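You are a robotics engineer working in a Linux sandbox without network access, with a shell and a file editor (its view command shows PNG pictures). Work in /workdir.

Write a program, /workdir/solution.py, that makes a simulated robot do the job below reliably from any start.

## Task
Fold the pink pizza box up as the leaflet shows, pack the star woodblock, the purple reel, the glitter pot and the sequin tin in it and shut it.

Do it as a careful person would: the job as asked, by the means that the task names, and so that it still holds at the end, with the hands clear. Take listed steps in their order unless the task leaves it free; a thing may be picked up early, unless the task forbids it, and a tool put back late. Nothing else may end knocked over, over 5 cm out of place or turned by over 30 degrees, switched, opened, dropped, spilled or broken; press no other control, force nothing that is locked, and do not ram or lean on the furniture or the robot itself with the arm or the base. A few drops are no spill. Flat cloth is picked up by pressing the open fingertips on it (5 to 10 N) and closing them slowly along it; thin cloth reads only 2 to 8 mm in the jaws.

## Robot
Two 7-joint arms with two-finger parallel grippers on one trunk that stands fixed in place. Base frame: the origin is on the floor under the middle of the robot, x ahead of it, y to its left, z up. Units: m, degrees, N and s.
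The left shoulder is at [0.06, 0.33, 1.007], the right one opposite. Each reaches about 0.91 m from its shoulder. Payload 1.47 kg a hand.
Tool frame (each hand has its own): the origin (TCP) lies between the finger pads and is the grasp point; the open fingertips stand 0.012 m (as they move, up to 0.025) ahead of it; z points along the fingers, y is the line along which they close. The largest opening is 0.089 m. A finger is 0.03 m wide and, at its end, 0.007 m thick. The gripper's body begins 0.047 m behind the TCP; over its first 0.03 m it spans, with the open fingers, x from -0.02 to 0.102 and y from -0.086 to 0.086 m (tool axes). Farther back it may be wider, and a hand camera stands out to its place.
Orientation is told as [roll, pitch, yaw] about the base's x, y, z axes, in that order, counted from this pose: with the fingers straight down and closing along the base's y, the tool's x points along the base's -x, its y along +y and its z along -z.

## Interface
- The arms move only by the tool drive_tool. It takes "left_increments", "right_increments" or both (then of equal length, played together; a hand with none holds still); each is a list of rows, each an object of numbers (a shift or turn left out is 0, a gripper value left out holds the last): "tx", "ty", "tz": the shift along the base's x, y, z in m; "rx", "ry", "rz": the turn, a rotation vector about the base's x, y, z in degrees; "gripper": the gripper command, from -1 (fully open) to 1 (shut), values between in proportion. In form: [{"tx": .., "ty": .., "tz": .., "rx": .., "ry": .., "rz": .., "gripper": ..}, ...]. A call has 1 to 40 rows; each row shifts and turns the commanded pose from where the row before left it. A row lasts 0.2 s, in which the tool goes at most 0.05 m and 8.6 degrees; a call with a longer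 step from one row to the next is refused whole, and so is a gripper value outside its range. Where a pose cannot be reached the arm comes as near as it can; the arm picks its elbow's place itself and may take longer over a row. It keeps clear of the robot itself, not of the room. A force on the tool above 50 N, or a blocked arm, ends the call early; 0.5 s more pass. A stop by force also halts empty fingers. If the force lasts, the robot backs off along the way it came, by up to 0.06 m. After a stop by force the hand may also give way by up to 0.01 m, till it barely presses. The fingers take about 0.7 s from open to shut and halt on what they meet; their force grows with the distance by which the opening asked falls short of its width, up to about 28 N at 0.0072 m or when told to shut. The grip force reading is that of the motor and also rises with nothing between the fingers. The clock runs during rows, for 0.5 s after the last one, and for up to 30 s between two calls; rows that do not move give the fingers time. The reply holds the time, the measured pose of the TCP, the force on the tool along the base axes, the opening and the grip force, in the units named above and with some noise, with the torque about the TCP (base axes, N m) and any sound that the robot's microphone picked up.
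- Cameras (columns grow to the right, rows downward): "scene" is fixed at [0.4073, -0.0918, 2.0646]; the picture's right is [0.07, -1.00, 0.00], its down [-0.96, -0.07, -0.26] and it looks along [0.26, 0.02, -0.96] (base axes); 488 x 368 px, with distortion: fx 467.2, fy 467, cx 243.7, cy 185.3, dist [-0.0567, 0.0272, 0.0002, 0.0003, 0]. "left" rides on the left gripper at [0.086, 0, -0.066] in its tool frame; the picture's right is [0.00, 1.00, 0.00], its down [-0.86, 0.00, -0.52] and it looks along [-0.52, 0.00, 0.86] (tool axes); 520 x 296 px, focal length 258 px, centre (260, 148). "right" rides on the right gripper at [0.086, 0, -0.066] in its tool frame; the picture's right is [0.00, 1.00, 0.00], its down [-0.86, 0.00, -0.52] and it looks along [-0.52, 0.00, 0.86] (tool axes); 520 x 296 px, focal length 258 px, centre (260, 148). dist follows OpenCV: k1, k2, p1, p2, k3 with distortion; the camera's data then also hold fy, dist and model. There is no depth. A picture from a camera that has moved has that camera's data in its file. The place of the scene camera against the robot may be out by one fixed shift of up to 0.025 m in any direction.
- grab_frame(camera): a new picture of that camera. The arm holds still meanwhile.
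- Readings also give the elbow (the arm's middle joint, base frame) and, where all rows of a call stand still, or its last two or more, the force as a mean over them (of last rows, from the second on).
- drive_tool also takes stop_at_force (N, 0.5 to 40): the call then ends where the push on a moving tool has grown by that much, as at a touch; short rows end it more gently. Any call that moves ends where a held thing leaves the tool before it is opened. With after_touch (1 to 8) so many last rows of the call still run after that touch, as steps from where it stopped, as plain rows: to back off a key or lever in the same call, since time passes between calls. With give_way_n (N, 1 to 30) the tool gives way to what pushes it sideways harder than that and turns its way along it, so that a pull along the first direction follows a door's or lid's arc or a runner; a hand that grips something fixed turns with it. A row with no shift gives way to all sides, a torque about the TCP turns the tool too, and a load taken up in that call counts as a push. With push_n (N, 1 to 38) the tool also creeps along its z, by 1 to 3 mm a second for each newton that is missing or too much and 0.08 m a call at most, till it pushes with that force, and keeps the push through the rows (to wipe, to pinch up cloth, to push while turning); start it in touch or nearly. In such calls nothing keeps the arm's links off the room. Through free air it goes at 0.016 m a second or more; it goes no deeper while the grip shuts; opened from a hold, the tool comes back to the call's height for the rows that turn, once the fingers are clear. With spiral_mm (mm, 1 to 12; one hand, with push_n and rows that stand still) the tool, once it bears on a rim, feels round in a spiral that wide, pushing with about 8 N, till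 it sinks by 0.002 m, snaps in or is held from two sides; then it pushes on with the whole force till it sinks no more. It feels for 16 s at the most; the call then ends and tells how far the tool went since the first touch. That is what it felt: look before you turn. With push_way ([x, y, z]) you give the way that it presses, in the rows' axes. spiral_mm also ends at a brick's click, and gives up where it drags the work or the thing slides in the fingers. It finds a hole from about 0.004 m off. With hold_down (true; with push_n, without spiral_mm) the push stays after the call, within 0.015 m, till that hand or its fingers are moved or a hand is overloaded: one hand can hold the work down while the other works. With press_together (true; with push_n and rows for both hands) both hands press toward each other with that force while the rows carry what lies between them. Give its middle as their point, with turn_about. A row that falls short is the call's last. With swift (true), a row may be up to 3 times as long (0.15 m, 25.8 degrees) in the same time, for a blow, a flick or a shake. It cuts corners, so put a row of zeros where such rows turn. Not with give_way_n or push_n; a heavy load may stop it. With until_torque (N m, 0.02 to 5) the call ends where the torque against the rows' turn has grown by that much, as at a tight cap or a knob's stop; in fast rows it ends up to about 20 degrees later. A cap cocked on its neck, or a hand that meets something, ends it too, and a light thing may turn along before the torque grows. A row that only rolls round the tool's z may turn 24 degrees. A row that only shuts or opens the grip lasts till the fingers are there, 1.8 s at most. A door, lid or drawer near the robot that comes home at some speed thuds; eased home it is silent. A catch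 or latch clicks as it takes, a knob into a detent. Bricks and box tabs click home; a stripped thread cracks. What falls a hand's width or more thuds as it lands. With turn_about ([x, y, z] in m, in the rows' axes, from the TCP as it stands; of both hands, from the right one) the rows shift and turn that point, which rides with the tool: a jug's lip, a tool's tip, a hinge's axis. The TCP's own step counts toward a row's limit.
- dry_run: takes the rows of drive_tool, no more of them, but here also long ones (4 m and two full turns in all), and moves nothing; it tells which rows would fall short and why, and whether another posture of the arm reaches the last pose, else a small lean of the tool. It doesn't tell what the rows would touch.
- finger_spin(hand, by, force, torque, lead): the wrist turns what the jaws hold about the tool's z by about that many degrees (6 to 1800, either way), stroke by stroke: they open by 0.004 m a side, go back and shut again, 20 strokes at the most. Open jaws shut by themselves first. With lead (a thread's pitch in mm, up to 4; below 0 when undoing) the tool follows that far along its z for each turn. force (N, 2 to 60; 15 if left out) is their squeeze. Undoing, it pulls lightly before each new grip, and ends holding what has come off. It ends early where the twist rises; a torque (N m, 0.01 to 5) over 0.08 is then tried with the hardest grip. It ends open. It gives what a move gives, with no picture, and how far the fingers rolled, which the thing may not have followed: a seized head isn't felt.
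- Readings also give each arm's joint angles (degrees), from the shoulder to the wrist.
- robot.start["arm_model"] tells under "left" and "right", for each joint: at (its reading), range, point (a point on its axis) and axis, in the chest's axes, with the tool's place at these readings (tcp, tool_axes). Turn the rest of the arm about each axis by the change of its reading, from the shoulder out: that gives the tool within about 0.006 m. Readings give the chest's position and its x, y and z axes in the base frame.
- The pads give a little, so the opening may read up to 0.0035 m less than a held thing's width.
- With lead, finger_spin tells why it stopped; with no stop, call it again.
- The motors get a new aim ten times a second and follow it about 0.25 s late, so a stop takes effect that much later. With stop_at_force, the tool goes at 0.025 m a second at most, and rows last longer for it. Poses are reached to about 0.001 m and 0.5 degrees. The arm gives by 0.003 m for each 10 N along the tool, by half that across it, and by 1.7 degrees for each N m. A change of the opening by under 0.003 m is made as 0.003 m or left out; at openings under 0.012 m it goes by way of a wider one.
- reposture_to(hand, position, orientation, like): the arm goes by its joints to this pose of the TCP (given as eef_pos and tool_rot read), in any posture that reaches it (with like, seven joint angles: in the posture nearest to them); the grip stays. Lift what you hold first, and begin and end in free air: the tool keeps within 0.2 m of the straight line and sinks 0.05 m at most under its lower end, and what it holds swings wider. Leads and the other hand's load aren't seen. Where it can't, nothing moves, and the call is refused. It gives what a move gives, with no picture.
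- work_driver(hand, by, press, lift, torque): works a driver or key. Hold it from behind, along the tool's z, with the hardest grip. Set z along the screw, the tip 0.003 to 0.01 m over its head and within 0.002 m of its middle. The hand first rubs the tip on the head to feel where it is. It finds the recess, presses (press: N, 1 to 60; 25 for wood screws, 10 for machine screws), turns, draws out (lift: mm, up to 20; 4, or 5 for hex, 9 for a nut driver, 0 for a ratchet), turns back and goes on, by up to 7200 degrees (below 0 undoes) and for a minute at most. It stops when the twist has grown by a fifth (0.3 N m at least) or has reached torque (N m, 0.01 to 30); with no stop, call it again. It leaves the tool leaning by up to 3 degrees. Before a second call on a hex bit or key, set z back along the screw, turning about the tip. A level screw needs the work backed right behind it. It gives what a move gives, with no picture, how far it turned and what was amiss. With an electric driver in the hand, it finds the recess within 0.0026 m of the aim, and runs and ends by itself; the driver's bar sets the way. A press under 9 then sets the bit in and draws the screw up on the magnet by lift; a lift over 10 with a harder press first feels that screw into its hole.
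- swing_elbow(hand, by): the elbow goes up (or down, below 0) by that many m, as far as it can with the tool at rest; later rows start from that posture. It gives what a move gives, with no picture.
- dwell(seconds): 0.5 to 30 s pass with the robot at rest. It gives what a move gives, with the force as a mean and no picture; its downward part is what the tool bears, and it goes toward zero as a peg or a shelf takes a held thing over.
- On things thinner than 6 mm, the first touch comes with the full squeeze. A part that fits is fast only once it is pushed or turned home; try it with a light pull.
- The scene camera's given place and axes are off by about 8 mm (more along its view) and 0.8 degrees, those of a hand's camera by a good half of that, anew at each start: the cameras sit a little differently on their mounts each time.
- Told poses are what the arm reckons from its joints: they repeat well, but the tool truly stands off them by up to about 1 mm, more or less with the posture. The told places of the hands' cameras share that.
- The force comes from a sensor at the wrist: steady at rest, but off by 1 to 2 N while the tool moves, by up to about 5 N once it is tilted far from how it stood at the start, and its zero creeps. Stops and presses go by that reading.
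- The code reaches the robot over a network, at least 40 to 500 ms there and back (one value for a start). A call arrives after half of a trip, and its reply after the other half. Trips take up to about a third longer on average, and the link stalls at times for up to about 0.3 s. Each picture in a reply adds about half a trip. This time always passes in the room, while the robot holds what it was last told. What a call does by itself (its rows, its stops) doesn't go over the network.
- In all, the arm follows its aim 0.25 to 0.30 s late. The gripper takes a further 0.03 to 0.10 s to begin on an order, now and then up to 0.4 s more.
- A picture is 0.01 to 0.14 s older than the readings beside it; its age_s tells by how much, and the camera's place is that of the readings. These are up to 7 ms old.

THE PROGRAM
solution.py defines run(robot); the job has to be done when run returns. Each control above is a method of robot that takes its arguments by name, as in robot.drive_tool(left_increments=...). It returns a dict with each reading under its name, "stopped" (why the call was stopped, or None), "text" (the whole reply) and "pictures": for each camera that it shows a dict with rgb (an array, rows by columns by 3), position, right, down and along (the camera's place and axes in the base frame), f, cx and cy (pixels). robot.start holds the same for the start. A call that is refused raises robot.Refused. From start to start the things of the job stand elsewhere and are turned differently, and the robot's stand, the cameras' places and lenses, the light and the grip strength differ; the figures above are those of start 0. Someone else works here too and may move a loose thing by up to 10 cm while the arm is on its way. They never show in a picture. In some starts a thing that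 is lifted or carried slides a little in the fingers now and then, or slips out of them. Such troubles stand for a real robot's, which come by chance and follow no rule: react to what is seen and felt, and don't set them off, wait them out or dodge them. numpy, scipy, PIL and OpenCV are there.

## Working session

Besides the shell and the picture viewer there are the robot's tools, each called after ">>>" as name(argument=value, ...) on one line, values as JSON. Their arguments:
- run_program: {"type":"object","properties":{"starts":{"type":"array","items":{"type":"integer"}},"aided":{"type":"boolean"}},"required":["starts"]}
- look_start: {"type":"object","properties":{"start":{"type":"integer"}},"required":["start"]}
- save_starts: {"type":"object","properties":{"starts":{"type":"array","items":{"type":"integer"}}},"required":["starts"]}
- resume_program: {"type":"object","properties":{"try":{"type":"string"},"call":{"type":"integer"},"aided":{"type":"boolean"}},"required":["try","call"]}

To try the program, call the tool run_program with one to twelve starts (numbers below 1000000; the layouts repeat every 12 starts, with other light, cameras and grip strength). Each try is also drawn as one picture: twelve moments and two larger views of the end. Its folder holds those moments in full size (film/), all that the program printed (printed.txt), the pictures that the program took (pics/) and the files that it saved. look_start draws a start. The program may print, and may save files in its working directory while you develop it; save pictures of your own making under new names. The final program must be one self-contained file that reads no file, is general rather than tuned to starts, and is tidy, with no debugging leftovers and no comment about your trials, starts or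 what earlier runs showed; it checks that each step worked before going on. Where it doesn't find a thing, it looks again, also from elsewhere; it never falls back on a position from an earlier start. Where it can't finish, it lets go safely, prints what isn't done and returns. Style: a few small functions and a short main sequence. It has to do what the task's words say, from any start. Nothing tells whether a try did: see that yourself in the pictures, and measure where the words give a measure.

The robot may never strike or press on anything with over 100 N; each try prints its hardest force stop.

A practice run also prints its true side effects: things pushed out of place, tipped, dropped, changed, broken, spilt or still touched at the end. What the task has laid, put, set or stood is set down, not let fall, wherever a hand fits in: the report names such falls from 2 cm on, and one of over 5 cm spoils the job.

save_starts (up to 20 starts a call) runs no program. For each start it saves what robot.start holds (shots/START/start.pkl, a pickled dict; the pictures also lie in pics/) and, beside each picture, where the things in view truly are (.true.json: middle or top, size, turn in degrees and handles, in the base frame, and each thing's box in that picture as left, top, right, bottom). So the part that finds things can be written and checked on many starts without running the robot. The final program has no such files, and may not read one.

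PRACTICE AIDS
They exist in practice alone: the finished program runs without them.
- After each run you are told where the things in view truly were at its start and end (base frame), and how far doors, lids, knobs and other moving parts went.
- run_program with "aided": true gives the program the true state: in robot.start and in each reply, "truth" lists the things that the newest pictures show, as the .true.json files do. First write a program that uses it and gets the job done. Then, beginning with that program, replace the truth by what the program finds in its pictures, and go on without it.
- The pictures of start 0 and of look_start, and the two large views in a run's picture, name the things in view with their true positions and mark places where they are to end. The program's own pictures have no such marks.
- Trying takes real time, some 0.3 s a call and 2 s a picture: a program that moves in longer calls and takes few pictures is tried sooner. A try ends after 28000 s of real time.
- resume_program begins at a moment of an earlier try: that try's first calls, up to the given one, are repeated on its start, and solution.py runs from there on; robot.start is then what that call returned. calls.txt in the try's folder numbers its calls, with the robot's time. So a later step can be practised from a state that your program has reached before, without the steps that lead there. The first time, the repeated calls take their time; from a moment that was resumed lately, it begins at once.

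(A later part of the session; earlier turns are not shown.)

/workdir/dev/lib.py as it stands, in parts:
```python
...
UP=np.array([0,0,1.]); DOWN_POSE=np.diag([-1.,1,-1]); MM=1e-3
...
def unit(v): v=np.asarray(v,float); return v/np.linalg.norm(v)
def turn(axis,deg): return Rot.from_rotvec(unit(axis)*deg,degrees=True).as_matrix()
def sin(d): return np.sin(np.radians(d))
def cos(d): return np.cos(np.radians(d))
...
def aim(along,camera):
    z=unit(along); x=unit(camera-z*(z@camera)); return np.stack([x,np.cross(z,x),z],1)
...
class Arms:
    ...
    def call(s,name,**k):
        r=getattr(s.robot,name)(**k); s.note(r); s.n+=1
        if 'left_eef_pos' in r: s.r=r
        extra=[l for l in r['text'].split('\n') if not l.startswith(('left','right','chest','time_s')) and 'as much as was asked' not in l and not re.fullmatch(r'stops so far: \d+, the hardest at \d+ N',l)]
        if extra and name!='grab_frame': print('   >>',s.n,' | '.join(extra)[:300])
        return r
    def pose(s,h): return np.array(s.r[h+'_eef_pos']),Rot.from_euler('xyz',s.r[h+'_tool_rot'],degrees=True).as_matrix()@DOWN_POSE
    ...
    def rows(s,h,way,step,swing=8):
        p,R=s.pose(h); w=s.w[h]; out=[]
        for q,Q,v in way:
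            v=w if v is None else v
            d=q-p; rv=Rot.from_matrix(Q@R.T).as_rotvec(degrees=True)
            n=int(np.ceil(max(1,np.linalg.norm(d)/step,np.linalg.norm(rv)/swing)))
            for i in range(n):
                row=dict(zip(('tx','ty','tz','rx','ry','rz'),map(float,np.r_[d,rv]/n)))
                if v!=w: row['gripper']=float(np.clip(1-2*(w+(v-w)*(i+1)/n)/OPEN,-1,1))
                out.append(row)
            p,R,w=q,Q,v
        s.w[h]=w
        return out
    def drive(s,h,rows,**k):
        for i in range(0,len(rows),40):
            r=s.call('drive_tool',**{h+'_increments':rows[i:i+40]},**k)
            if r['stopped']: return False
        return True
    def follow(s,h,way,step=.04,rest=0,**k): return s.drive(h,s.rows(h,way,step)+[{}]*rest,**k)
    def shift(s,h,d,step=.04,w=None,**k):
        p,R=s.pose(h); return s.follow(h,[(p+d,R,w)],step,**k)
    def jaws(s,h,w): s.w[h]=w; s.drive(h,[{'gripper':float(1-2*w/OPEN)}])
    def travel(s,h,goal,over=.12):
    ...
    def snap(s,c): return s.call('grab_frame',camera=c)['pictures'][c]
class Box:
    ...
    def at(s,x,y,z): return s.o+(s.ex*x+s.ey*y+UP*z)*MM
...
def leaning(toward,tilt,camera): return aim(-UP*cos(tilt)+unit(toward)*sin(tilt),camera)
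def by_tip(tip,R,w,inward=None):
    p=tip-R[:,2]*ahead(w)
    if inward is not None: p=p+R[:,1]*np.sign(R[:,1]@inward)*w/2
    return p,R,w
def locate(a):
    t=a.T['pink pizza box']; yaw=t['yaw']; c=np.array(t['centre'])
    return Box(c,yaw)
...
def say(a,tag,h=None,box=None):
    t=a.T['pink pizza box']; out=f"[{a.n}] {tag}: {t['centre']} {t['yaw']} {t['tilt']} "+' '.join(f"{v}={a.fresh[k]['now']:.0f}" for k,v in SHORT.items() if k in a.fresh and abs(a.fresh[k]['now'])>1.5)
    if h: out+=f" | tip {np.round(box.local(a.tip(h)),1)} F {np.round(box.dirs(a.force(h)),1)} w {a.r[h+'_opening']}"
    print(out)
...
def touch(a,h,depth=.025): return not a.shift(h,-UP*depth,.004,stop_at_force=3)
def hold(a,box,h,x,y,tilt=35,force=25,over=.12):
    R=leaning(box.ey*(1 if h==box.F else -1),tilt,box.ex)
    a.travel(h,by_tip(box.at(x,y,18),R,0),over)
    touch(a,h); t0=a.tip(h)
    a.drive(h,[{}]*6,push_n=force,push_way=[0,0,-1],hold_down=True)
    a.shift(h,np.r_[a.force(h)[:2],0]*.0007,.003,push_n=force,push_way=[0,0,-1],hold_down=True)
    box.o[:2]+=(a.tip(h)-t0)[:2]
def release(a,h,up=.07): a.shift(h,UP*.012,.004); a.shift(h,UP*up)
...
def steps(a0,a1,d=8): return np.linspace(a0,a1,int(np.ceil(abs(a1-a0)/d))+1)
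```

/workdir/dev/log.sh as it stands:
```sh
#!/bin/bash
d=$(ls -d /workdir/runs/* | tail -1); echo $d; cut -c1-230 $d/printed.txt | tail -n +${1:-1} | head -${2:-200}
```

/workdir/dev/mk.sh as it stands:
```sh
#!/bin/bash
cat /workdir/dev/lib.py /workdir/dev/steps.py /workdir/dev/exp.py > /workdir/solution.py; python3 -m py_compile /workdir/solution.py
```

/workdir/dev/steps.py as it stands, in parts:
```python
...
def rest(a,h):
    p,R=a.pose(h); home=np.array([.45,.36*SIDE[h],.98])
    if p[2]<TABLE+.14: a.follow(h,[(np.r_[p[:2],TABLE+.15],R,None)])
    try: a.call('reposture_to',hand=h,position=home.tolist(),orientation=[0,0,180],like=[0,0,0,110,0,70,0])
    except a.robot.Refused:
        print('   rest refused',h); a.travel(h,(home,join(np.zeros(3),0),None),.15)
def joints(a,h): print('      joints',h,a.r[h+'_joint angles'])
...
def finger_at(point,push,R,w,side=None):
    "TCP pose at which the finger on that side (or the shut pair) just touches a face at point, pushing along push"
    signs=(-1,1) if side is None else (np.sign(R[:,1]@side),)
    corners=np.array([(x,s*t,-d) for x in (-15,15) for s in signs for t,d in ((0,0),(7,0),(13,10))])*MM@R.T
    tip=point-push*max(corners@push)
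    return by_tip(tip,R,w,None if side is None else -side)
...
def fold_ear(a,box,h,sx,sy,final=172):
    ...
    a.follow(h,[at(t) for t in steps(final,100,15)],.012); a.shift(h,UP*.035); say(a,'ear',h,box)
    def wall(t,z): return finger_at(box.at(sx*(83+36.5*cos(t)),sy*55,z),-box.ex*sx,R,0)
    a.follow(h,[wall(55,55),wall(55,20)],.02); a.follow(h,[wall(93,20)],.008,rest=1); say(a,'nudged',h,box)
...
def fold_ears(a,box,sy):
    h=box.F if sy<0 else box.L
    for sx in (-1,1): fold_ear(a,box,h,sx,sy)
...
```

```bash
cd /workdir && python3 - <<'E'
s=open('dev/lib.py').read()
s=s.replace("""    def follow(s,h,way,step=.04,rest=0,**k): return s.drive(h,s.rows(h,way,step)+[{}]*rest,**k)
""","""    def follow(s,h,way,step=.04,rest=0,swing=8,carrying=False,**k):
        rows=s.rows(h,way,step,swing)+[{}]*rest
        while rows:
            stop=s.call('drive_tool',**{h+'_increments':rows[:40]},**k)['stopped']; done=40
            if stop:
                if carrying or 'held thing' not in stop: return False
                done=int(re.search(r'row (\\d+)',s.r['text']).group(1))
                left=s.plan[done:]
                rows=s.rows(h,left,step,swing)+[{}]*rest if left else []
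            else: rows=rows[40:]; s.plan=s.plan[40:]
        return True
""")
s=s.replace("p,R=s.pose(h); w=s.w[h]; out=[]","p,R=s.pose(h); w=s.w[h]; out=[]; s.plan=[]")
s=s.replace("                out.append(row)\n","                out.append(row); t=(i+1)/n; s.plan.append((p+d*t,Rot.from_rotvec(rv*t,degrees=True).as_matrix()@R,w+(v-w)*t))\n")
open('dev/lib.py','w').write(s)
E
cat > dev/exp.py <<'E'
def run(robot):
    a=Arms(robot); a.snap('right'); box=locate(a); F,L=box.F,box.L
    say(a,'start',F,box); R=aim(-UP,box.ex)
    def P(w,z,y=-88): return by_tip(box.at(0,y+w/2,z),R,w*MM)
    a.follow(F,[P(24,13),P(27,6)],.004,rest=2); say(a,'low',F,box)
    for w in (24,21,18,15,12):
        a.follow(F,[P(w,6,-87.5)],.003,rest=3); say(a,f'w {w} grip {a.r[F+"_finger_force"]}',F,box)
    a.jaws(F,0); say(a,'shut',F,box); a.snap(F)
    a.shift(F,UP*.003,.001,rest=2); say(a,'up',F,box)
    a.jaws(F,.03); say(a,'opened',F,box); a.shift(F,UP*.1); a.snap(F); say(a,'end',F,box)
E
bash dev/mk.sh
```

```text
(no output)
```

>>> resume_program(try="025_start1", call=102, aided=true)

```text
start 1: the program ran to its end; ended at 302 s after 13 calls; force stops 0; side effects: kit box is still touched; picture: runs/026_start1/film.png
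truly, at the start (base frame, m): pink pizza box middle [0.639, 0.068, 0.741], turned -179.0 degrees; star woodblock middle [0.714, 0.363, 0.752], turned -156.0 degrees; pink pizza box inside top [0.639, 0.066, 0.743], turned -179.0 degrees; purple reel middle [0.757, 0.292, 0.75], turned -75.0 degrees; glitter pot middle [0.816, 0.082, 0.752], turned -32.0 degrees; sequin tin middle [0.772, -0.332, 0.75], turned -131.0 degrees; pink pizza box inner wall middle [0.636, 0.218, 0.741], turned to 0.0 degrees (shut 90.0, open 0.0); pink pizza box wall top middle [0.636, 0.196, 0.741], turned to 0.0 degrees (shut 90.0, open 0.0); pink pizza box front wall middle [0.637, 0.174, 0.741], turned to -0.0 degrees (shut 90.0, open 0.0); pink pizza box right front ear middle [0.536, 0.173, 0.741], turned to 0.0 degrees (shut 90.0, open 0.0); pink pizza box right back ear middle [0.541, -0.039, 0.741], turned to 0.0 degrees (shut 90.0, open 0.0); pink pizza box left front ear middle [0.737, 0.177, 0.741], turned to 0.0 degrees (shut 90.0, open 0.0); pink pizza box right lid wing middle [0.552, -0.143, 0.741], turned to 0.0 degrees (shut 90.0, open 0.0); pink pizza box right side middle [0.538, 0.066, 0.741], turned to 0.0 degrees (shut 90.0, open 0.0); pink pizza box lid middle [0.643, -0.138, 0.741], turned to 0.0 degrees (shut 90.0, open 0.0); pink pizza box back wall middle [0.641, -0.038, 0.741], turned to -0.0 degrees (shut 90.0, open 0.0)
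truly, at the end (base frame, m): pink pizza box middle [0.521, -0.07, 0.741], turned 0.0 degrees; star woodblock middle [0.714, 0.363, 0.752], turned -156.0 degrees; pink pizza box inside top [0.521, -0.069, 0.743], turned 0.0 degrees; purple reel middle [0.757, 0.292, 0.75], turned -75.0 degrees; glitter pot middle [0.816, 0.082, 0.752], turned -32.0 degrees; sequin tin middle [0.772, -0.332, 0.75], turned -131.0 degrees; pink pizza box back wall middle [0.521, 0.035, 0.741], turned to 0.0 degrees (shut 90.0, open 0.0); pink pizza box right side middle [0.603, -0.071, 0.761], turned to 87.9 degrees (shut 90.0, open 0.0); pink pizza box wall top middle [0.521, -0.154, 0.78], turned to 76.3 degrees (shut 90.0, open 0.0); pink pizza box right back ear middle [0.607, 0.034, 0.76], turned to -9.4 degrees (shut 90.0, open 0.0); pink pizza box left side middle [0.439, -0.07, 0.761], turned to 87.9 degrees (shut 90.0, open 0.0); pink pizza box inner wall middle [0.521, -0.15, 0.762], turned to 102.3 degrees (shut 90.0, open 0.0); pink pizza box front wall middle [0.521, -0.157, 0.761], turned to 89.4 degrees (shut 90.0, open 0.0); pink pizza box left back ear middle [0.435, 0.035, 0.76], turned to -12.1 degrees (shut 90.0, open 0.0); pink pizza box left front ear middle [0.462, -0.153, 0.761], turned to 89.5 degrees (shut 90.0, open 0.0); pink pizza box right front ear middle [0.579, -0.154, 0.761], turned to 89.5 degrees (shut 90.0, open 0.0)
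truly, parts that move: pink pizza box inner wall turns from 90 (shut) to 0 (open) degrees: 0 at the start, 0 to 108.6 on the way, 102.3 at the end; pink pizza box wall top turns from 90 (shut) to 0 (open) degrees: 0 at the start, 0 to 97.8 on the way, 76.3 at the end; pink pizza box front wall turns from 90 (shut) to 0 (open) degrees: -0 at the start, -0 to 91 on the way, 89.4 at the end; pink pizza box right front ear turns from 90 (shut) to 0 (open) degrees: 0 at the start, -22.2 to 161.5 on the way, 89.5 at the end; pink pizza box right back ear turns from 90 (shut) to 0 (open) degrees: 0 at the start, -22.1 to 0 on the way, -9.4 at the end; pink pizza box left front ear turns from 90 (shut) to 0 (open) degrees: 0 at the start, -26.3 to 165.8 on the way, 89.5 at the end; pink pizza box right lid wing turns from 90 (shut) to 0 (open) degrees: 0 at the start, 0 to 0 on the way, 0 at the end; pink pizza box right side turns from 90 (shut) to 0 (open) degrees: 0 at the start, 0 to 143.7 on the way, 87.9 at the end
[1] start: [0.522, -0.07, 0.741] 0.0 0 Ls=90 Rs=90 Lfe=89 Rfe=89 Lbe=-12 fw=88 top=97 in=46 | tip [  0.9 -77.2  18.4] F [0.8 1.7 1.5] w 0.0237
[2] low: [0.522, -0.07, 0.741] 0.0 0 Ls=90 Rs=90 Lfe=89 Rfe=89 Lbe=-12 fw=88 top=98 in=54 | tip [  1.4 -75.6   7.9] F [ 0.2 -0.2  4.9] w 0.0272
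[3] w 24 grip 2.4: [0.522, -0.07, 0.741] 0.0 0 Ls=90 Rs=90 Lfe=90 Rfe=90 Lbe=-12 fw=89 top=98 in=57 | tip [  1.2 -76.1   6.4] F [ 1.1 -2.4  5.8] w 0.0256
[4] w 21 grip 8.1: [0.522, -0.07, 0.741] 0.0 0 Ls=90 Rs=90 Lfe=90 Rfe=90 Lbe=-12 fw=89 top=97 in=59 | tip [  1.  -76.3   6.2] F [ 2.6 -0.6  4.5] w 0.0243
[5] w 18 grip 11.4: [0.522, -0.07, 0.741] 0.0 0 Ls=89 Rs=89 Lfe=89 Rfe=89 Lbe=-12 fw=88 top=92 in=66 | tip [  0.5 -77.1   6.2] F [5.1 1.7 2.7] w 0.0232
[6] w 15 grip 12.5: [0.522, -0.07, 0.741] 0.0 0 Ls=88 Rs=88 Lfe=89 Rfe=89 Lbe=-12 fw=88 top=86 in=77 | tip [  0.  -78.6   6.1] F [3.9 2.8 5.2] w 0.0208
[7] w 12 grip 11.2: [0.522, -0.07, 0.741] 0.0 0 Ls=88 Rs=88 Lfe=89 Rfe=89 Lbe=-12 fw=89 top=76 in=93 | tip [ -0.1 -80.5   6.1] F [4.1 4.5 4.2] w 0.0168
[8] shut: [0.522, -0.07, 0.741] 0.0 0 Ls=88 Rs=88 Lfe=90 Rfe=90 Lbe=-12 fw=90 top=72 in=109 | tip [ -0.3 -83.7   6.3] F [ 2.2 -0.9  6.7] w 0.0091
[10] up: [0.521, -0.07, 0.741] 0.0 0 Ls=88 Rs=88 Lfe=90 Rfe=90 Lbe=-12 fw=90 top=72 in=108 | tip [ -1.3 -83.8   6.5] F [2.9 0.8 2.1] w 0.0091
[11] opened: [0.521, -0.07, 0.741] 0.0 0 Ls=88 Rs=88 Lfe=90 Rfe=90 Lbe=-12 fw=89 top=76 in=103 | tip [ -1.8 -83.9   6.9] F [-0.5 -0.5  0.4] w 0.0304
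[13] end: [0.521, -0.07, 0.741] 0.0 0 Ls=88 Rs=88 Lfe=90 Rfe=90 Lbe=-12 fw=89 top=76 in=102 | tip [ -4.3 -83.9 105.7] F [-0.1 -0.5  0. ] w 0.0304
```

```bash
cd /workdir && cat >> dev/steps.py <<'E'
def seat_front(a,box):
    F=box.F; R=aim(-UP,box.ex)
    a.travel(F,by_tip(box.at(0,-82,52),R,0),.08); touch(a,F); a.drive(F,[{}]*6,push_n=12,push_way=[0,0,-1]); say(a,'seated',F,box)
    a.shift(F,UP*.04); say(a,'off',F,box)
def lid_frame(box,ang): return box.ey*cos(ang)+UP*sin(ang),UP*cos(ang)-box.ey*sin(ang)
def on_lid(box,x,s,ang,n=0):
    u,nrm=lid_frame(box,ang); return box.at(x,86.5,1.5)+(u*s+nrm*n)*MM
def raise_lid(a,box):
    L=box.L; w=.04
    def P(t):
        d=turn(UP,15*np.sign(box.ey[1])*np.interp(t,[10,40],[0,0]))@-box.ey
        return finger_at(on_lid(box,-103,170,t,-1.5),lid_frame(box,t)[1],leaning(d,min(48,90-t),box.ex),w,box.ey)
    p,R,_=P(-7); a.travel(L,(p+box.ey*.04,R,w)); joints(a,L)
    a.follow(L,[P(t) for t in steps(-7,20,3)],.01); say(a,'lid 20',L,box)
    a.follow(L,[P(t) for t in steps(20,90,5)],.02,rest=2); say(a,'lid up',L,box); joints(a,L)
def crease(a,box,sx):
    "sx=-1,1: wings; 0: flap"
    L=box.L
    def pose(back,front,lid=90,w=None):
        u,n=lid_frame(box,lid); U=box.ex*sx if sx else u
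        hinge=on_lid(box,77*sx,170 if sx else 201.5,lid)
        b,f=[hinge+(U*p[0]+n*p[1])*MM for p in (back,front)]
        c=unit(np.subtract(front,back)); lead=-U*c[1]+n*c[0]; gap=np.linalg.norm(f-b)
        p,R,_=by_tip((b+f)/2-lead*.015,aim(-u,-sx*lead),gap) if sx else by_tip((b+f)/2,aim(lead,box.ex),gap)
        return p,R,gap if w is None else w
    def flap(t,r,side): return np.array([r*cos(t)-side*1.5*sin(t),r*sin(t)+side*1.5*cos(t)])
    def gripped(t): return pose(flap(t,11,-1),flap(t,11,1),90 if sx else 90-t/2,0)
    def swung(t,w): return pose((-20,-1.5),(-20+w*sin(t),-1.5+w*cos(t)))
    a.follow(L,[pose((11,-1.5),(11,45))],.02); a.follow(L,[pose((11,-1.5),(11,15)),pose((11,-2),(11,2),w=0)],.006); say(a,'gripped',L,box)
    a.follow(L,[gripped(t) for t in steps(0,60)],.012,rest=1); say(a,'twist 60',L,box)
    a.follow(L,[gripped(t) for t in steps(60,110)],.012,rest=1); say(a,'twist 110',L,box); joints(a,L); a.snap('scene')
    a.follow(L,[gripped(t) for t in steps(110,30)],.02); say(a,'back',L,box)
    a.follow(L,[swung(0,60)],.008,rest=1); say(a,'free',L,box)
    a.follow(L,[swung(t,60) for t in steps(0,72)]+[swung(72,42)],.012,rest=1); say(a,'behind',L,box); joints(a,L)
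    def rolled(t): return pose((np.interp(t,[90,170],[-20,-25]),-1.5),flap(t,23,-1))
    a.follow(L,[rolled(t) for t in steps(36,100)],.008,rest=1); say(a,'roll 100',L,box)
    a.follow(L,[rolled(t) for t in steps(100,165)],.008,rest=1); say(a,'roll 165',L,box)
    a.follow(L,[pose((-27,-1.5),(-27,4.5),w=0)],.008); a.jaws(L,0); say(a,'pinched',L,box)
    a.call('dwell',seconds=8)
    a.follow(L,[swung(0,48)],.006,rest=2); say(a,'creased',L,box); a.snap('scene')
E
python3 - <<'E'
s=open('/workdir/dev/steps.py').read()
s=s.replace("""    def wall(t,z): return""","""    if sy>0: return
    def wall(t,z): return""")
open('/workdir/dev/steps.py','w').write(s)
E
cat > dev/exp.py <<'E'
def run(robot):
    a=Arms(robot); a.snap('right'); box=locate(a); F,L=box.F,box.L
    seat_front(a,box); release(a,L); rest(a,L); hold(a,box,F,15,5,30); a.snap('scene'); box=locate(a); say(a,'held',F,box)
    fold_ears(a,box,1); raise_lid(a,box)
    for sx in (-1,1,0): crease(a,box,sx)
E
bash dev/mk.sh; tail -3 runs/026_start1/calls.txt
```

```text
113 300.5 s drive_tool
114 302.0 s drive_tool
115 302.2 s grab_frame
```

>>> resume_program(try="026_start1", call=115, aided=true)

```text
start 1: the program ran to its end; ended at 490 s after 75 calls; force stops 0; side effects: kit box is still touched; kit box inner is still touched; picture: runs/027_start1/film.png
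truly, at the start (base frame, m): pink pizza box middle [0.639, 0.068, 0.741], turned -179.0 degrees; star woodblock middle [0.714, 0.363, 0.752], turned -156.0 degrees; pink pizza box inside top [0.639, 0.066, 0.743], turned -179.0 degrees; purple reel middle [0.757, 0.292, 0.75], turned -75.0 degrees; glitter pot middle [0.816, 0.082, 0.752], turned -32.0 degrees; sequin tin middle [0.772, -0.332, 0.75], turned -131.0 degrees; pink pizza box inner wall middle [0.636, 0.218, 0.741], turned to 0.0 degrees (shut 90.0, open 0.0); pink pizza box wall top middle [0.636, 0.196, 0.741], turned to 0.0 degrees (shut 90.0, open 0.0); pink pizza box front wall middle [0.637, 0.174, 0.741], turned to -0.0 degrees (shut 90.0, open 0.0); pink pizza box right front ear middle [0.536, 0.173, 0.741], turned to 0.0 degrees (shut 90.0, open 0.0); pink pizza box right back ear middle [0.541, -0.039, 0.741], turned to 0.0 degrees (shut 90.0, open 0.0); pink pizza box left front ear middle [0.737, 0.177, 0.741], turned to 0.0 degrees (shut 90.0, open 0.0); pink pizza box right lid wing middle [0.552, -0.143, 0.741], turned to 0.0 degrees (shut 90.0, open 0.0); pink pizza box right side middle [0.538, 0.066, 0.741], turned to 0.0 degrees (shut 90.0, open 0.0); pink pizza box lid middle [0.643, -0.138, 0.741], turned to 0.0 degrees (shut 90.0, open 0.0); pink pizza box back wall middle [0.641, -0.038, 0.741], turned to -0.0 degrees (shut 90.0, open 0.0)
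truly, at the end (base frame, m): pink pizza box middle [0.525, -0.065, 0.741], turned -7.0 degrees; star woodblock middle [0.714, 0.363, 0.752], turned -156.0 degrees; pink pizza box inside top [0.525, -0.063, 0.743], turned -7.0 degrees; purple reel middle [0.757, 0.292, 0.75], turned -75.0 degrees; glitter pot middle [0.816, 0.082, 0.752], turned -32.0 degrees; sequin tin middle [0.772, -0.332, 0.75], turned -131.0 degrees; pink pizza box right side middle [0.606, -0.075, 0.761], turned to 88.2 degrees (shut 90.0, open 0.0); pink pizza box inner wall middle [0.515, -0.144, 0.762], turned to 97.5 degrees (shut 90.0, open 0.0); pink pizza box wall top middle [0.514, -0.148, 0.78], turned to 81.3 degrees (shut 90.0, open 0.0); pink pizza box front wall middle [0.514, -0.151, 0.761], turned to 89.3 degrees (shut 90.0, open 0.0); pink pizza box right front ear middle [0.573, -0.155, 0.761], turned to 89.5 degrees (shut 90.0, open 0.0); pink pizza box left side middle [0.443, -0.055, 0.761], turned to 88.2 degrees (shut 90.0, open 0.0); pink pizza box left front ear middle [0.456, -0.14, 0.761], turned to 89.5 degrees (shut 90.0, open 0.0); pink pizza box right back ear middle [0.595, 0.01, 0.761], turned to 90.3 degrees (shut 90.0, open 0.0); pink pizza box back wall middle [0.537, 0.037, 0.752], turned to 35.0 degrees (shut 90.0, open 0.0); pink pizza box left back ear middle [0.475, 0.025, 0.761], turned to 91.6 degrees (shut 90.0, open 0.0)
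truly, parts that move: pink pizza box inner wall turns from 90 (shut) to 0 (open) degrees: 0 at the start, 0 to 108.6 on the way, 97.5 at the end; pink pizza box wall top turns from 90 (shut) to 0 (open) degrees: 0 at the start, 0 to 97.8 on the way, 81.3 at the end; pink pizza box front wall turns from 90 (shut) to 0 (open) degrees: -0 at the start, -0 to 90.4 on the way, 89.3 at the end; pink pizza box right front ear turns from 90 (shut) to 0 (open) degrees: 0 at the start, 0 to 90.5 on the way, 89.5 at the end; pink pizza box right back ear turns from 90 (shut) to 0 (open) degrees: 0 at the start, -9.4 to 170.2 on the way, 90.3 at the end; pink pizza box left front ear turns from 90 (shut) to 0 (open) degrees: 0 at the start, 0 to 90.5 on the way, 89.5 at the end; pink pizza box right lid wing turns from 90 (shut) to 0 (open) degrees: 0 at the start, 0 to 0 on the way, 0 at the end; pink pizza box right side turns from 90 (shut) to 0 (open) degrees: 0 at the start, 0 to 90 on the way, 88.2 at the end
 bw=35 | tip [ 82.   95.9 171.5] F [ 0.3 -0.2 -0.2] w 0.0419
      joints left [-106.0, -60.4, 98.3, 76.6, 59.5, 89.5, 71.6]
[54] roll 100: [0.526, -0.064, 0.741] -8.0 0 Ls=88 Rs=88 Lfe=90 Rfe=90 Lbe=92 Rbe=90 fw=89 top=81 in=98 bw=35 | tip [ 77.9  84.6 171.1] F [ 0.2  0.2 -0.1] w 0.032
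[55] roll 165: [0.526, -0.064, 0.741] -8.0 0 Ls=88 Rs=88 Lfe=90 Rfe=90 Lbe=92 Rbe=90 fw=89 top=81 in=98 bw=35 | tip [ 66.9  88.1 171.6] F [0.3 0.  0. ] w 0.0091
[57] pinched: [0.526, -0.064, 0.741] -8.0 0 Ls=88 Rs=88 Lfe=90 Rfe=90 Lbe=92 Rbe=90 fw=89 top=81 in=98 bw=35 | tip [ 65.6  85.1 171.7] F [ 0.5  0.3 -0.3] w 0.0
[59] creased: [0.526, -0.064, 0.741] -7.0 0 Ls=88 Rs=88 Lfe=90 Rfe=90 Lbe=92 Rbe=90 fw=89 top=81 in=98 bw=35 | tip [ 71.8  64.3 171.7] F [0.2 0.  0. ] w 0.048
[62] gripped: [0.526, -0.064, 0.741] -7.0 0 Ls=88 Rs=88 Lfe=90 Rfe=90 Lbe=92 Rbe=90 fw=89 top=81 in=98 bw=35 | tip [  0.2  86.1 214.6] F [ 0.5  0.  -0.2] w 0.0
[63] twist 60: [0.525, -0.065, 0.741] -7.0 0 Ls=88 Rs=88 Lfe=90 Rfe=90 Lbe=92 Rbe=90 fw=89 top=81 in=98 bw=35 | tip [ -0.5 181.8 185.9] F [-0.1 -1.6  0.5] w 0.0
[64] twist 110: [0.525, -0.065, 0.741] -7.0 0 Ls=88 Rs=88 Lfe=90 Rfe=90 Rbe=90 fw=89 top=81 in=98 Lw=63 | tip [  0.  241.9 123.5] F [-0.3 -2.8  0.3] w 0.0
      joints left [-88.8, -74.6, 100.7, 92.8, 19.5, 84.7, 9.9]
[66] back: [0.525, -0.065, 0.741] -7.0 0 Ls=88 Rs=88 Lfe=90 Rfe=90 Lbe=92 Rbe=90 fw=89 top=81 in=98 bw=35 | tip [  0.2 135.6 206.8] F [ 0.1 -0.8  0.2] w 0.0
[67] free: [0.525, -0.065, 0.741] -7.0 0 Ls=88 Rs=88 Lfe=90 Rfe=90 Lbe=92 Rbe=90 fw=89 top=81 in=98 bw=35 | tip [ -0.3  58.6 183.6] F [ 0.3 -0.1 -0.1] w 0.0595
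[68] behind: [0.525, -0.065, 0.741] -7.0 0 Ls=88 Rs=88 Lfe=90 Rfe=90 Lbe=92 Rbe=90 fw=89 top=81 in=98 bw=35 | tip [  0.7  81.6 202.8] F [-0.9  1.7 -2.9] w 0.0416
      joints left [-114.3, -27.9, 117.1, 123.1, 98.3, 91.1, -44.6]
[69] roll 100: [0.525, -0.065, 0.741] -7.0 0 Ls=88 Rs=88 Lfe=90 Rfe=90 Lbe=92 Rbe=90 fw=89 top=81 in=98 bw=35 | tip [ -0.5  76.  191.6] F [-0.2  1.4 -1.4] w 0.0296
[70] roll 165: [0.525, -0.065, 0.741] -7.0 0 Ls=88 Rs=88 Lfe=90 Rfe=90 Lbe=92 Rbe=90 fw=89 top=81 in=98 bw=35 | tip [ -0.3  83.2 179.2] F [ 0.1  0.8 -0.8] w 0.0091
[72] pinched: [0.525, -0.065, 0.741] -7.0 0 Ls=88 Rs=88 Lfe=90 Rfe=90 Lbe=92 Rbe=90 fw=89 top=81 in=98 bw=35 | tip [  0.1  85.3 176.8] F [ 0.1  0.  -0.1] w 0.0
[74] creased: [0.525, -0.065, 0.741] -7.0 0 Ls=88 Rs=88 Lfe=90 Rfe=90 Lbe=92 Rbe=90 fw=89 top=81 in=98 bw=35 | tip [  0.4  64.5 182.7] F [0.2 0.2 0.1] w 0.048
```

```bash
cd /workdir && bash dev/log.sh 1 32 | sed 's/Ls=.. Rs=.. Lfe=.. Rfe=..//'
```

```text
/workdir/runs/027_start1
   >> 5 heard: click, click
[5] seated: [0.521, -0.07, 0.741] 0.0 0  Lbe=-12 Rbe=-9 fw=90 top=81 in=98 | tip [  0.6 -80.6  42. ] F [-6.  -1.6 12.1] w 0.0
[6] off: [0.521, -0.07, 0.741] 0.0 0  Lbe=-12 Rbe=-9 fw=89 top=81 in=98 | tip [ -0.  -82.   76.1] F [-0.5 -0.7  0.1] w 0.0
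[16] held: [0.518, -0.066, 0.741] 0.0 0  Lbe=-12 Rbe=-9 fw=89 top=81 in=98 | tip [19.   1.4  4.1] F [ 3.   2.1 20.2] w 0.0
[19] ear bent: [0.518, -0.066, 0.741] 0.0 0  Lbe=172 Rbe=-9 fw=89 top=81 in=98 | tip [-62.6  58.1  20.2] F [ 1.9 -0.1 -0.8] w 0.0
[21] ear: [0.518, -0.066, 0.741] 0.0 0  Lbe=92 Rbe=-9 fw=89 top=81 in=98 | tip [-49.9  97.1  55.4] F [ 0.1  0.1 -0.5] w 0.0
[24] ear bent: [0.518, -0.066, 0.741] 0.0 0  Lbe=92 Rbe=170 fw=89 top=81 in=98 | tip [62.5 58.1 20.7] F [-0.4  0.  -0.3] w 0.0
[26] ear: [0.518, -0.066, 0.741] 0.0 0  Lbe=92 Rbe=90 fw=89 top=81 in=98 | tip [49.  96.1 54.8] F [ 0.4 -0.2 -0.3] w 0.0
      joints left [-55.0, 26.7, 47.5, 144.9, 50.7, 36.6, -55.5]
[29] lid 20: [0.518, -0.066, 0.741] 0.0 0  Rbe=90 fw=89 top=81 in=98 | tip [-102.4  233.2   73.1] F [-0.7  2.  -2.6] w 0.04
[30] lid up: [0.518, -0.066, 0.741] 0.0 0  Rbe=90 fw=89 top=81 in=98 bw=81 | tip [-102.4   68.1  171.7] F [0.7 0.5 0. ] w 0.04
      joints left [-61.4, -45.0, 86.9, 113.9, 46.7, 75.2, 9.4]
[32] gripped: [0.518, -0.066, 0.741] 0.0 0 Ls=88 Rs=88 Rfe=90 Rbe=90 fw=89 top=81 in=98 bw=84 | tip [-102.7   87.4  172.1] F [-0.5  1.   2.3] w 0.0032
[33] twist 60: [0.518, -0.066, 0.741] 0.0 0 Ls=88 Rs=88 Rfe=90 Rbe=90 fw=89 top=81 in=98 bw=87 Lw=60 | tip [-90.1  63.9 171.7] F [-1.5  1.8  2.8] w 0.0032
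[34] twist 110: [0.518, -0.066, 0.741] 0.0 0 Ls=88 Rs=88 Rfe=90 Rbe=90 fw=89 top=81 in=98 bw=87 Lw=110 | tip [-68.4  62.  171.9] F [-2.7  1.5  2.3] w 0.0032
      joints left [-72.4, -62.9, 82.2, 105.1, 61.9, 89.8, 110.7]
[36] back: [0.518, -0.066, 0.741] 0.0 0 Ls=88 Rs=88 Rfe=90 Rbe=90 fw=89 top=81 in=98 bw=85 Lw=31 | tip [-99.1  73.3 171.7] F [-0.6  0.4  5. ] w 0.0032
[37] free: [0.524, -0.064, 0.742] -4.0 0 Ls=88 Rs=88 Rfe=90 Rbe=90 fw=89 top=81 in=98 bw=80 Lw=107 | tip [-76.8  57.5 169.5] F [-11.2   1.7   3.1] w 0.0608
[38] behind: [0.529, -0.062, 0.744] -7.0 2  Rbe=90 fw=89 top=81 in=98 bw=83 Lw=72 | tip [-81.3  94.7 172.4] F [-13.7   2.2   5.4] w 0.0403
      joints left [-65.0, -28.3, 93.7, 115.8, 32.1, 65.7, -57.9]
[39] roll 100: [0.529, -0.063, 0.742] -8.0 0  fw=89 top=81 in=98 bw=83 Lw=94 | tip [-77.6  85.6 168.3] F [-8.4  1.6 -0.7] w 0.0317
[40] roll 165: [0.529, -0.063, 0.743] -8.0 1  fw=89 top=81 in=98 bw=83 Lw=103 | tip [-68.2  88.7 171. ] F [-8.8  1.6 -1.7] w 0.0088
[42] pinched: [0.529, -0.063, 0.743] -8.0 1  fw=89 top=81 in=98 bw=84 Lw=110 | tip [-64.5  85.4 171.3] F [-9.   2.1 -1.8] w 0.0
[44] creased: [0.528, -0.064, 0.741] -8.0 0  fw=89 top=81 in=98 bw=82 Lw=96 | tip [-69.5  64.1 173.3] F [-2.4  1.2 -1.4] w 0.0483
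[47] gripped: [0.527, -0.064, 0.741] -8.0 0  Lbe=92 Rbe=90 fw=89 top=81 in=98 bw=35 | tip [103.3  86.8 172.7] F [ 0.4 -0.1 -0.3] w 0.0
[48] twist 60: [0.527, -0.064, 0.741] -8.0 0  Lbe=92 Rbe=90 fw=89 top=81 in=98 bw=35 | tip [ 90.   64.1 171.9] F [0.3 0.1 0. ] w 0.0
[49] twist 110: [0.527, -0.064, 0.741] -8.0 0  Lbe=92 Rbe=90 fw=89 top=81 in=98 bw=35 | tip [ 68.4  62.2 171.1] F [0.3 0.2 0. ] w 0.0
      joints left [-110.9, -45.2, 122.6, 76.5, 37.9, 78.0, -97.6]
[51] back: [0.527, -0.064, 0.741] -8.0 0  Lbe=92 Rbe=90 fw=89 top=81 in=98 bw=35 | tip [ 99.3  73.3 172.2] F [ 0.4  0.2 -0.4] w 0.0
[52] free: [0.527, -0.064, 0.741] -8.0 0  Lbe=92 Rbe=90 fw=89 top=81 in=98 bw=35 | tip [ 71.5  58.7 171.2] F [-0.1  0.  -0.1] w 0.06
[53] behind: [0.526, -0.064, 0.741] -8.0 0  Lbe=92 Rbe=90 fw=89 top=81 in=98 bw=35 | tip [ 82.   95.9 171.5] F [ 0.3 -0.2 -0.2] w 0.0419
      joints left [-106.0, -60.4, 98.3, 76.6, 59.5, 89.5, 71.6]
```

```bash
cd /workdir; ls; ls runs | tail -5; cat dev/mk.sh; cat dev/lib.py
```

```text
__pycache__
a.png
all_scene.png
b.png
dev
leaf.png
pics
runs
shots
solution.py
start0
023_start1
024_start1
025_start1
026_start1
027_start1
#!/bin/bash
cat /workdir/dev/lib.py /workdir/dev/steps.py /workdir/dev/exp.py > /workdir/solution.py; python3 -m py_compile /workdir/solution.py
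import re, numpy as np, cv2
from scipy.spatial.transform import Rotation as Rot
np.set_printoptions(precision=4,suppress=True,linewidth=200)
UP=np.array([0,0,1.]); DOWN_POSE=np.diag([-1.,1,-1]); MM=1e-3
SIDE={'left':1,'right':-1}; OPEN=.0889; TABLE=.74
def unit(v): v=np.asarray(v,float); return v/np.linalg.norm(v)
def turn(axis,deg): return Rot.from_rotvec(unit(axis)*deg,degrees=True).as_matrix()
def sin(d): return np.sin(np.radians(d))
def cos(d): return np.cos(np.radians(d))
def azimuth(v): return np.degrees(np.arctan2(v[1],v[0]))
def wrap(a): return (a+180)%360-180
def aim(along,camera):
    z=unit(along); x=unit(camera-z*(z@camera)); return np.stack([x,np.cross(z,x),z],1)
def ahead(w): return np.sqrt(.055**2-(w/2-.009)**2)-.030
def shoulder(h): return np.array([.06,.33*SIDE[h],1.007])
def split(R):
    axis=np.cross(-UP,R[:,2]); lean=axis/max(np.linalg.norm(axis),1e-9)*np.degrees(np.arccos(np.clip(-R[2,2],-1,1)))
    return lean,azimuth(Rot.from_rotvec(-lean,degrees=True).apply(R[:,0]))
def join(lean,az): return Rot.from_rotvec(lean,degrees=True).as_matrix()@aim(-UP,np.array([cos(az),sin(az),0]))
class Failed(Exception): pass
class Arms:
    def __init__(s,robot): s.robot=robot; s.r=robot.start; s.T={}; s.n=0; s.note(s.r); s.w={h:s.r[h+'_opening'] for h in SIDE}
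    def note(s,r):
        s.fresh={t['name'].replace('pink pizza box ',''):t for t in r.get('truth') or []}; s.T.update(s.fresh)
    def call(s,name,**k):
        r=getattr(s.robot,name)(**k); s.note(r); s.n+=1
        if 'left_eef_pos' in r: s.r=r
        extra=[l for l in r['text'].split('\n') if not l.startswith(('left','right','chest','time_s')) and 'as much as was asked' not in l and not re.fullmatch(r'stops so far: \d+, the hardest at \d+ N',l)]
        if extra and name!='grab_frame': print('   >>',s.n,' | '.join(extra)[:300])
        return r
    def pose(s,h): return np.array(s.r[h+'_eef_pos']),Rot.from_euler('xyz',s.r[h+'_tool_rot'],degrees=True).as_matrix()@DOWN_POSE
    def force(s,h): return np.array(s.r[h+'_ft_force'])
    def tip(s,h):
        p,R=s.pose(h); return p+R[:,2]*ahead(s.r[h+'_opening'])
    def rows(s,h,way,step,swing=8):
        p,R=s.pose(h); w=s.w[h]; out=[]; s.plan=[]
        for q,Q,v in way:
            v=w if v is None else v
            d=q-p; rv=Rot.from_matrix(Q@R.T).as_rotvec(degrees=True)
            n=int(np.ceil(max(1,np.linalg.norm(d)/step,np.linalg.norm(rv)/swing)))
            for i in range(n):
                row=dict(zip(('tx','ty','tz','rx','ry','rz'),map(float,np.r_[d,rv]/n)))
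                if v!=w: row['gripper']=float(np.clip(1-2*(w+(v-w)*(i+1)/n)/OPEN,-1,1))
                out.append(row); t=(i+1)/n; s.plan.append((p+d*t,Rot.from_rotvec(rv*t,degrees=True).as_matrix()@R,w+(v-w)*t))
            p,R,w=q,Q,v
        s.w[h]=w
        return out
    def drive(s,h,rows,**k):
        for i in range(0,len(rows),40):
            r=s.call('drive_tool',**{h+'_increments':rows[i:i+40]},**k)
            if r['stopped']: return False
        return True
    def follow(s,h,way,step=.04,rest=0,swing=8,carrying=False,**k):
        rows=s.rows(h,way,step,swing)+[{}]*rest
        while rows:
            stop=s.call('drive_tool',**{h+'_increments':rows[:40]},**k)['stopped']; done=40
            if stop:
                if carrying or 'held thing' not in stop: return False
                done=int(re.search(r'row (\d+)',s.r['text']).group(1))
                left=s.plan[done:]
                rows=s.rows(h,left,step,swing)+[{}]*rest if left else []
            else: rows=rows[40:]; s.plan=s.plan[40:]
        return True
    def shift(s,h,d,step=.04,w=None,**k):
        p,R=s.pose(h); return s.follow(h,[(p+d,R,w)],step,**k)
    def jaws(s,h,w): s.w[h]=w; s.drive(h,[{'gripper':float(1-2*w/OPEN)}])
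    def travel(s,h,goal,over=.12):
        q,Q,w=goal; low=np.r_[q[:2],max(q[2],min(TABLE+over,max(q[2]+.015,TABLE+.055)))]
        for _ in range(3):
            p,R=s.pose(h); (l0,a0),(l1,a1)=split(R),split(Q)
            mid=azimuth(p-shoulder(h)); a0=mid+wrap(a0-mid)
            mid=azimuth(q-shoulder(h)); a1=mid+wrap(a1-mid)
            p1=np.r_[p[:2],max(p[2],TABLE+over)]; q1=np.r_[q[:2],max(q[2],TABLE+over)]
            n=int(np.ceil(max(1,np.linalg.norm(q1-p1)/.045,np.hypot(a1-a0,np.linalg.norm(l1-l0))/8)))
            way=[(p1,R,None)]+[(p1+(q1-p1)*t,join(l0+(l1-l0)*t,a0+(a1-a0)*t),w) for t in np.arange(1,n+1)/n]+[(low,Q,w)]
            if s.drive(h,s.rows(h,way,.046,8.4)): break
        if low[2]>q[2] and not s.follow(h,[goal],.005,stop_at_force=10): raise Failed('blocked')
        p,R=s.pose(h); e=np.linalg.norm(p-q); er=Rot.from_matrix(Q@R.T).magnitude()*57.3
        if e>.003 or er>2: print('   !! travel off',h,round(e,4),round(er,1),s.r[h+'_joint angles']); raise Failed('travel')
    def snap(s,c): return s.call('grab_frame',camera=c)['pictures'][c]
class Box:
    def __init__(s,xy,yaw):
        s.o=np.array([xy[0],xy[1],TABLE]); s.yaw=yaw
        s.ey=np.array([-sin(yaw),cos(yaw),0]); s.near=1 if cos(yaw)<0 else -1; s.ex=-s.near*np.array([cos(yaw),sin(yaw),0])
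        s.L,s.F=('left','right') if s.ey[1]>0 else ('right','left')
    def at(s,x,y,z): return s.o+(s.ex*x+s.ey*y+UP*z)*MM
    def local(s,p): d=(p-s.o)/MM; return np.array([d@s.ex,d@s.ey,d[2]])
    def dirs(s,v): return np.array([v@s.ex,v@s.ey,v[2]])
def leaning(toward,tilt,camera): return aim(-UP*cos(tilt)+unit(toward)*sin(tilt),camera)
def by_tip(tip,R,w,inward=None):
    p=tip-R[:,2]*ahead(w)
    if inward is not None: p=p+R[:,1]*np.sign(R[:,1]@inward)*w/2
    return p,R,w
def locate(a):
    t=a.T['pink pizza box']; yaw=t['yaw']; c=np.array(t['centre'])
    return Box(c,yaw)
SHORT={'left side':'Ls','right side':'Rs','left front ear':'Lfe','right front ear':'Rfe','left back ear':'Lbe','right back ear':'Rbe','front wall':'fw','wall top':'top','inner wall':'in','back wall':'bw','lid':'lid','lid flap':'flap','left lid wing':'Lw','right lid wing':'Rw'}
def say(a,tag,h=None,box=None):
    t=a.T['pink pizza box']; out=f"[{a.n}] {tag}: {t['centre']} {t['yaw']} {t['tilt']} "+' '.join(f"{v}={a.fresh[k]['now']:.0f}" for k,v in SHORT.items() if k in a.fresh and abs(a.fresh[k]['now'])>1.5)
    if h: out+=f" | tip {np.round(box.local(a.tip(h)),1)} F {np.round(box.dirs(a.force(h)),1)} w {a.r[h+'_opening']}"
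    print(out)
def park(a,h,over=.12): a.travel(h,(np.array([.42,.33*SIDE[h],.98]),join(np.zeros(3),0),None),over)
def touch(a,h,depth=.025): return not a.shift(h,-UP*depth,.004,stop_at_force=3)
def hold(a,box,h,x,y,tilt=35,force=25,over=.12):
    R=leaning(box.ey*(1 if h==box.F else -1),tilt,box.ex)
    a.travel(h,by_tip(box.at(x,y,18),R,0),over)
    touch(a,h); t0=a.tip(h)
    a.drive(h,[{}]*6,push_n=force,push_way=[0,0,-1],hold_down=True)
    a.shift(h,np.r_[a.force(h)[:2],0]*.0007,.003,push_n=force,push_way=[0,0,-1],hold_down=True)
    box.o[:2]+=(a.tip(h)-t0)[:2]
def release(a,h,up=.07): a.shift(h,UP*.012,.004); a.shift(h,UP*up)
def arc(hinge,out,up,r,ang): return hinge+(out*cos(ang)+up*sin(ang))*r*MM+(out*sin(ang)-up*cos(ang))*1.5*MM
def steps(a0,a1,d=8): return np.linspace(a0,a1,int(np.ceil(abs(a1-a0)/d))+1)
```

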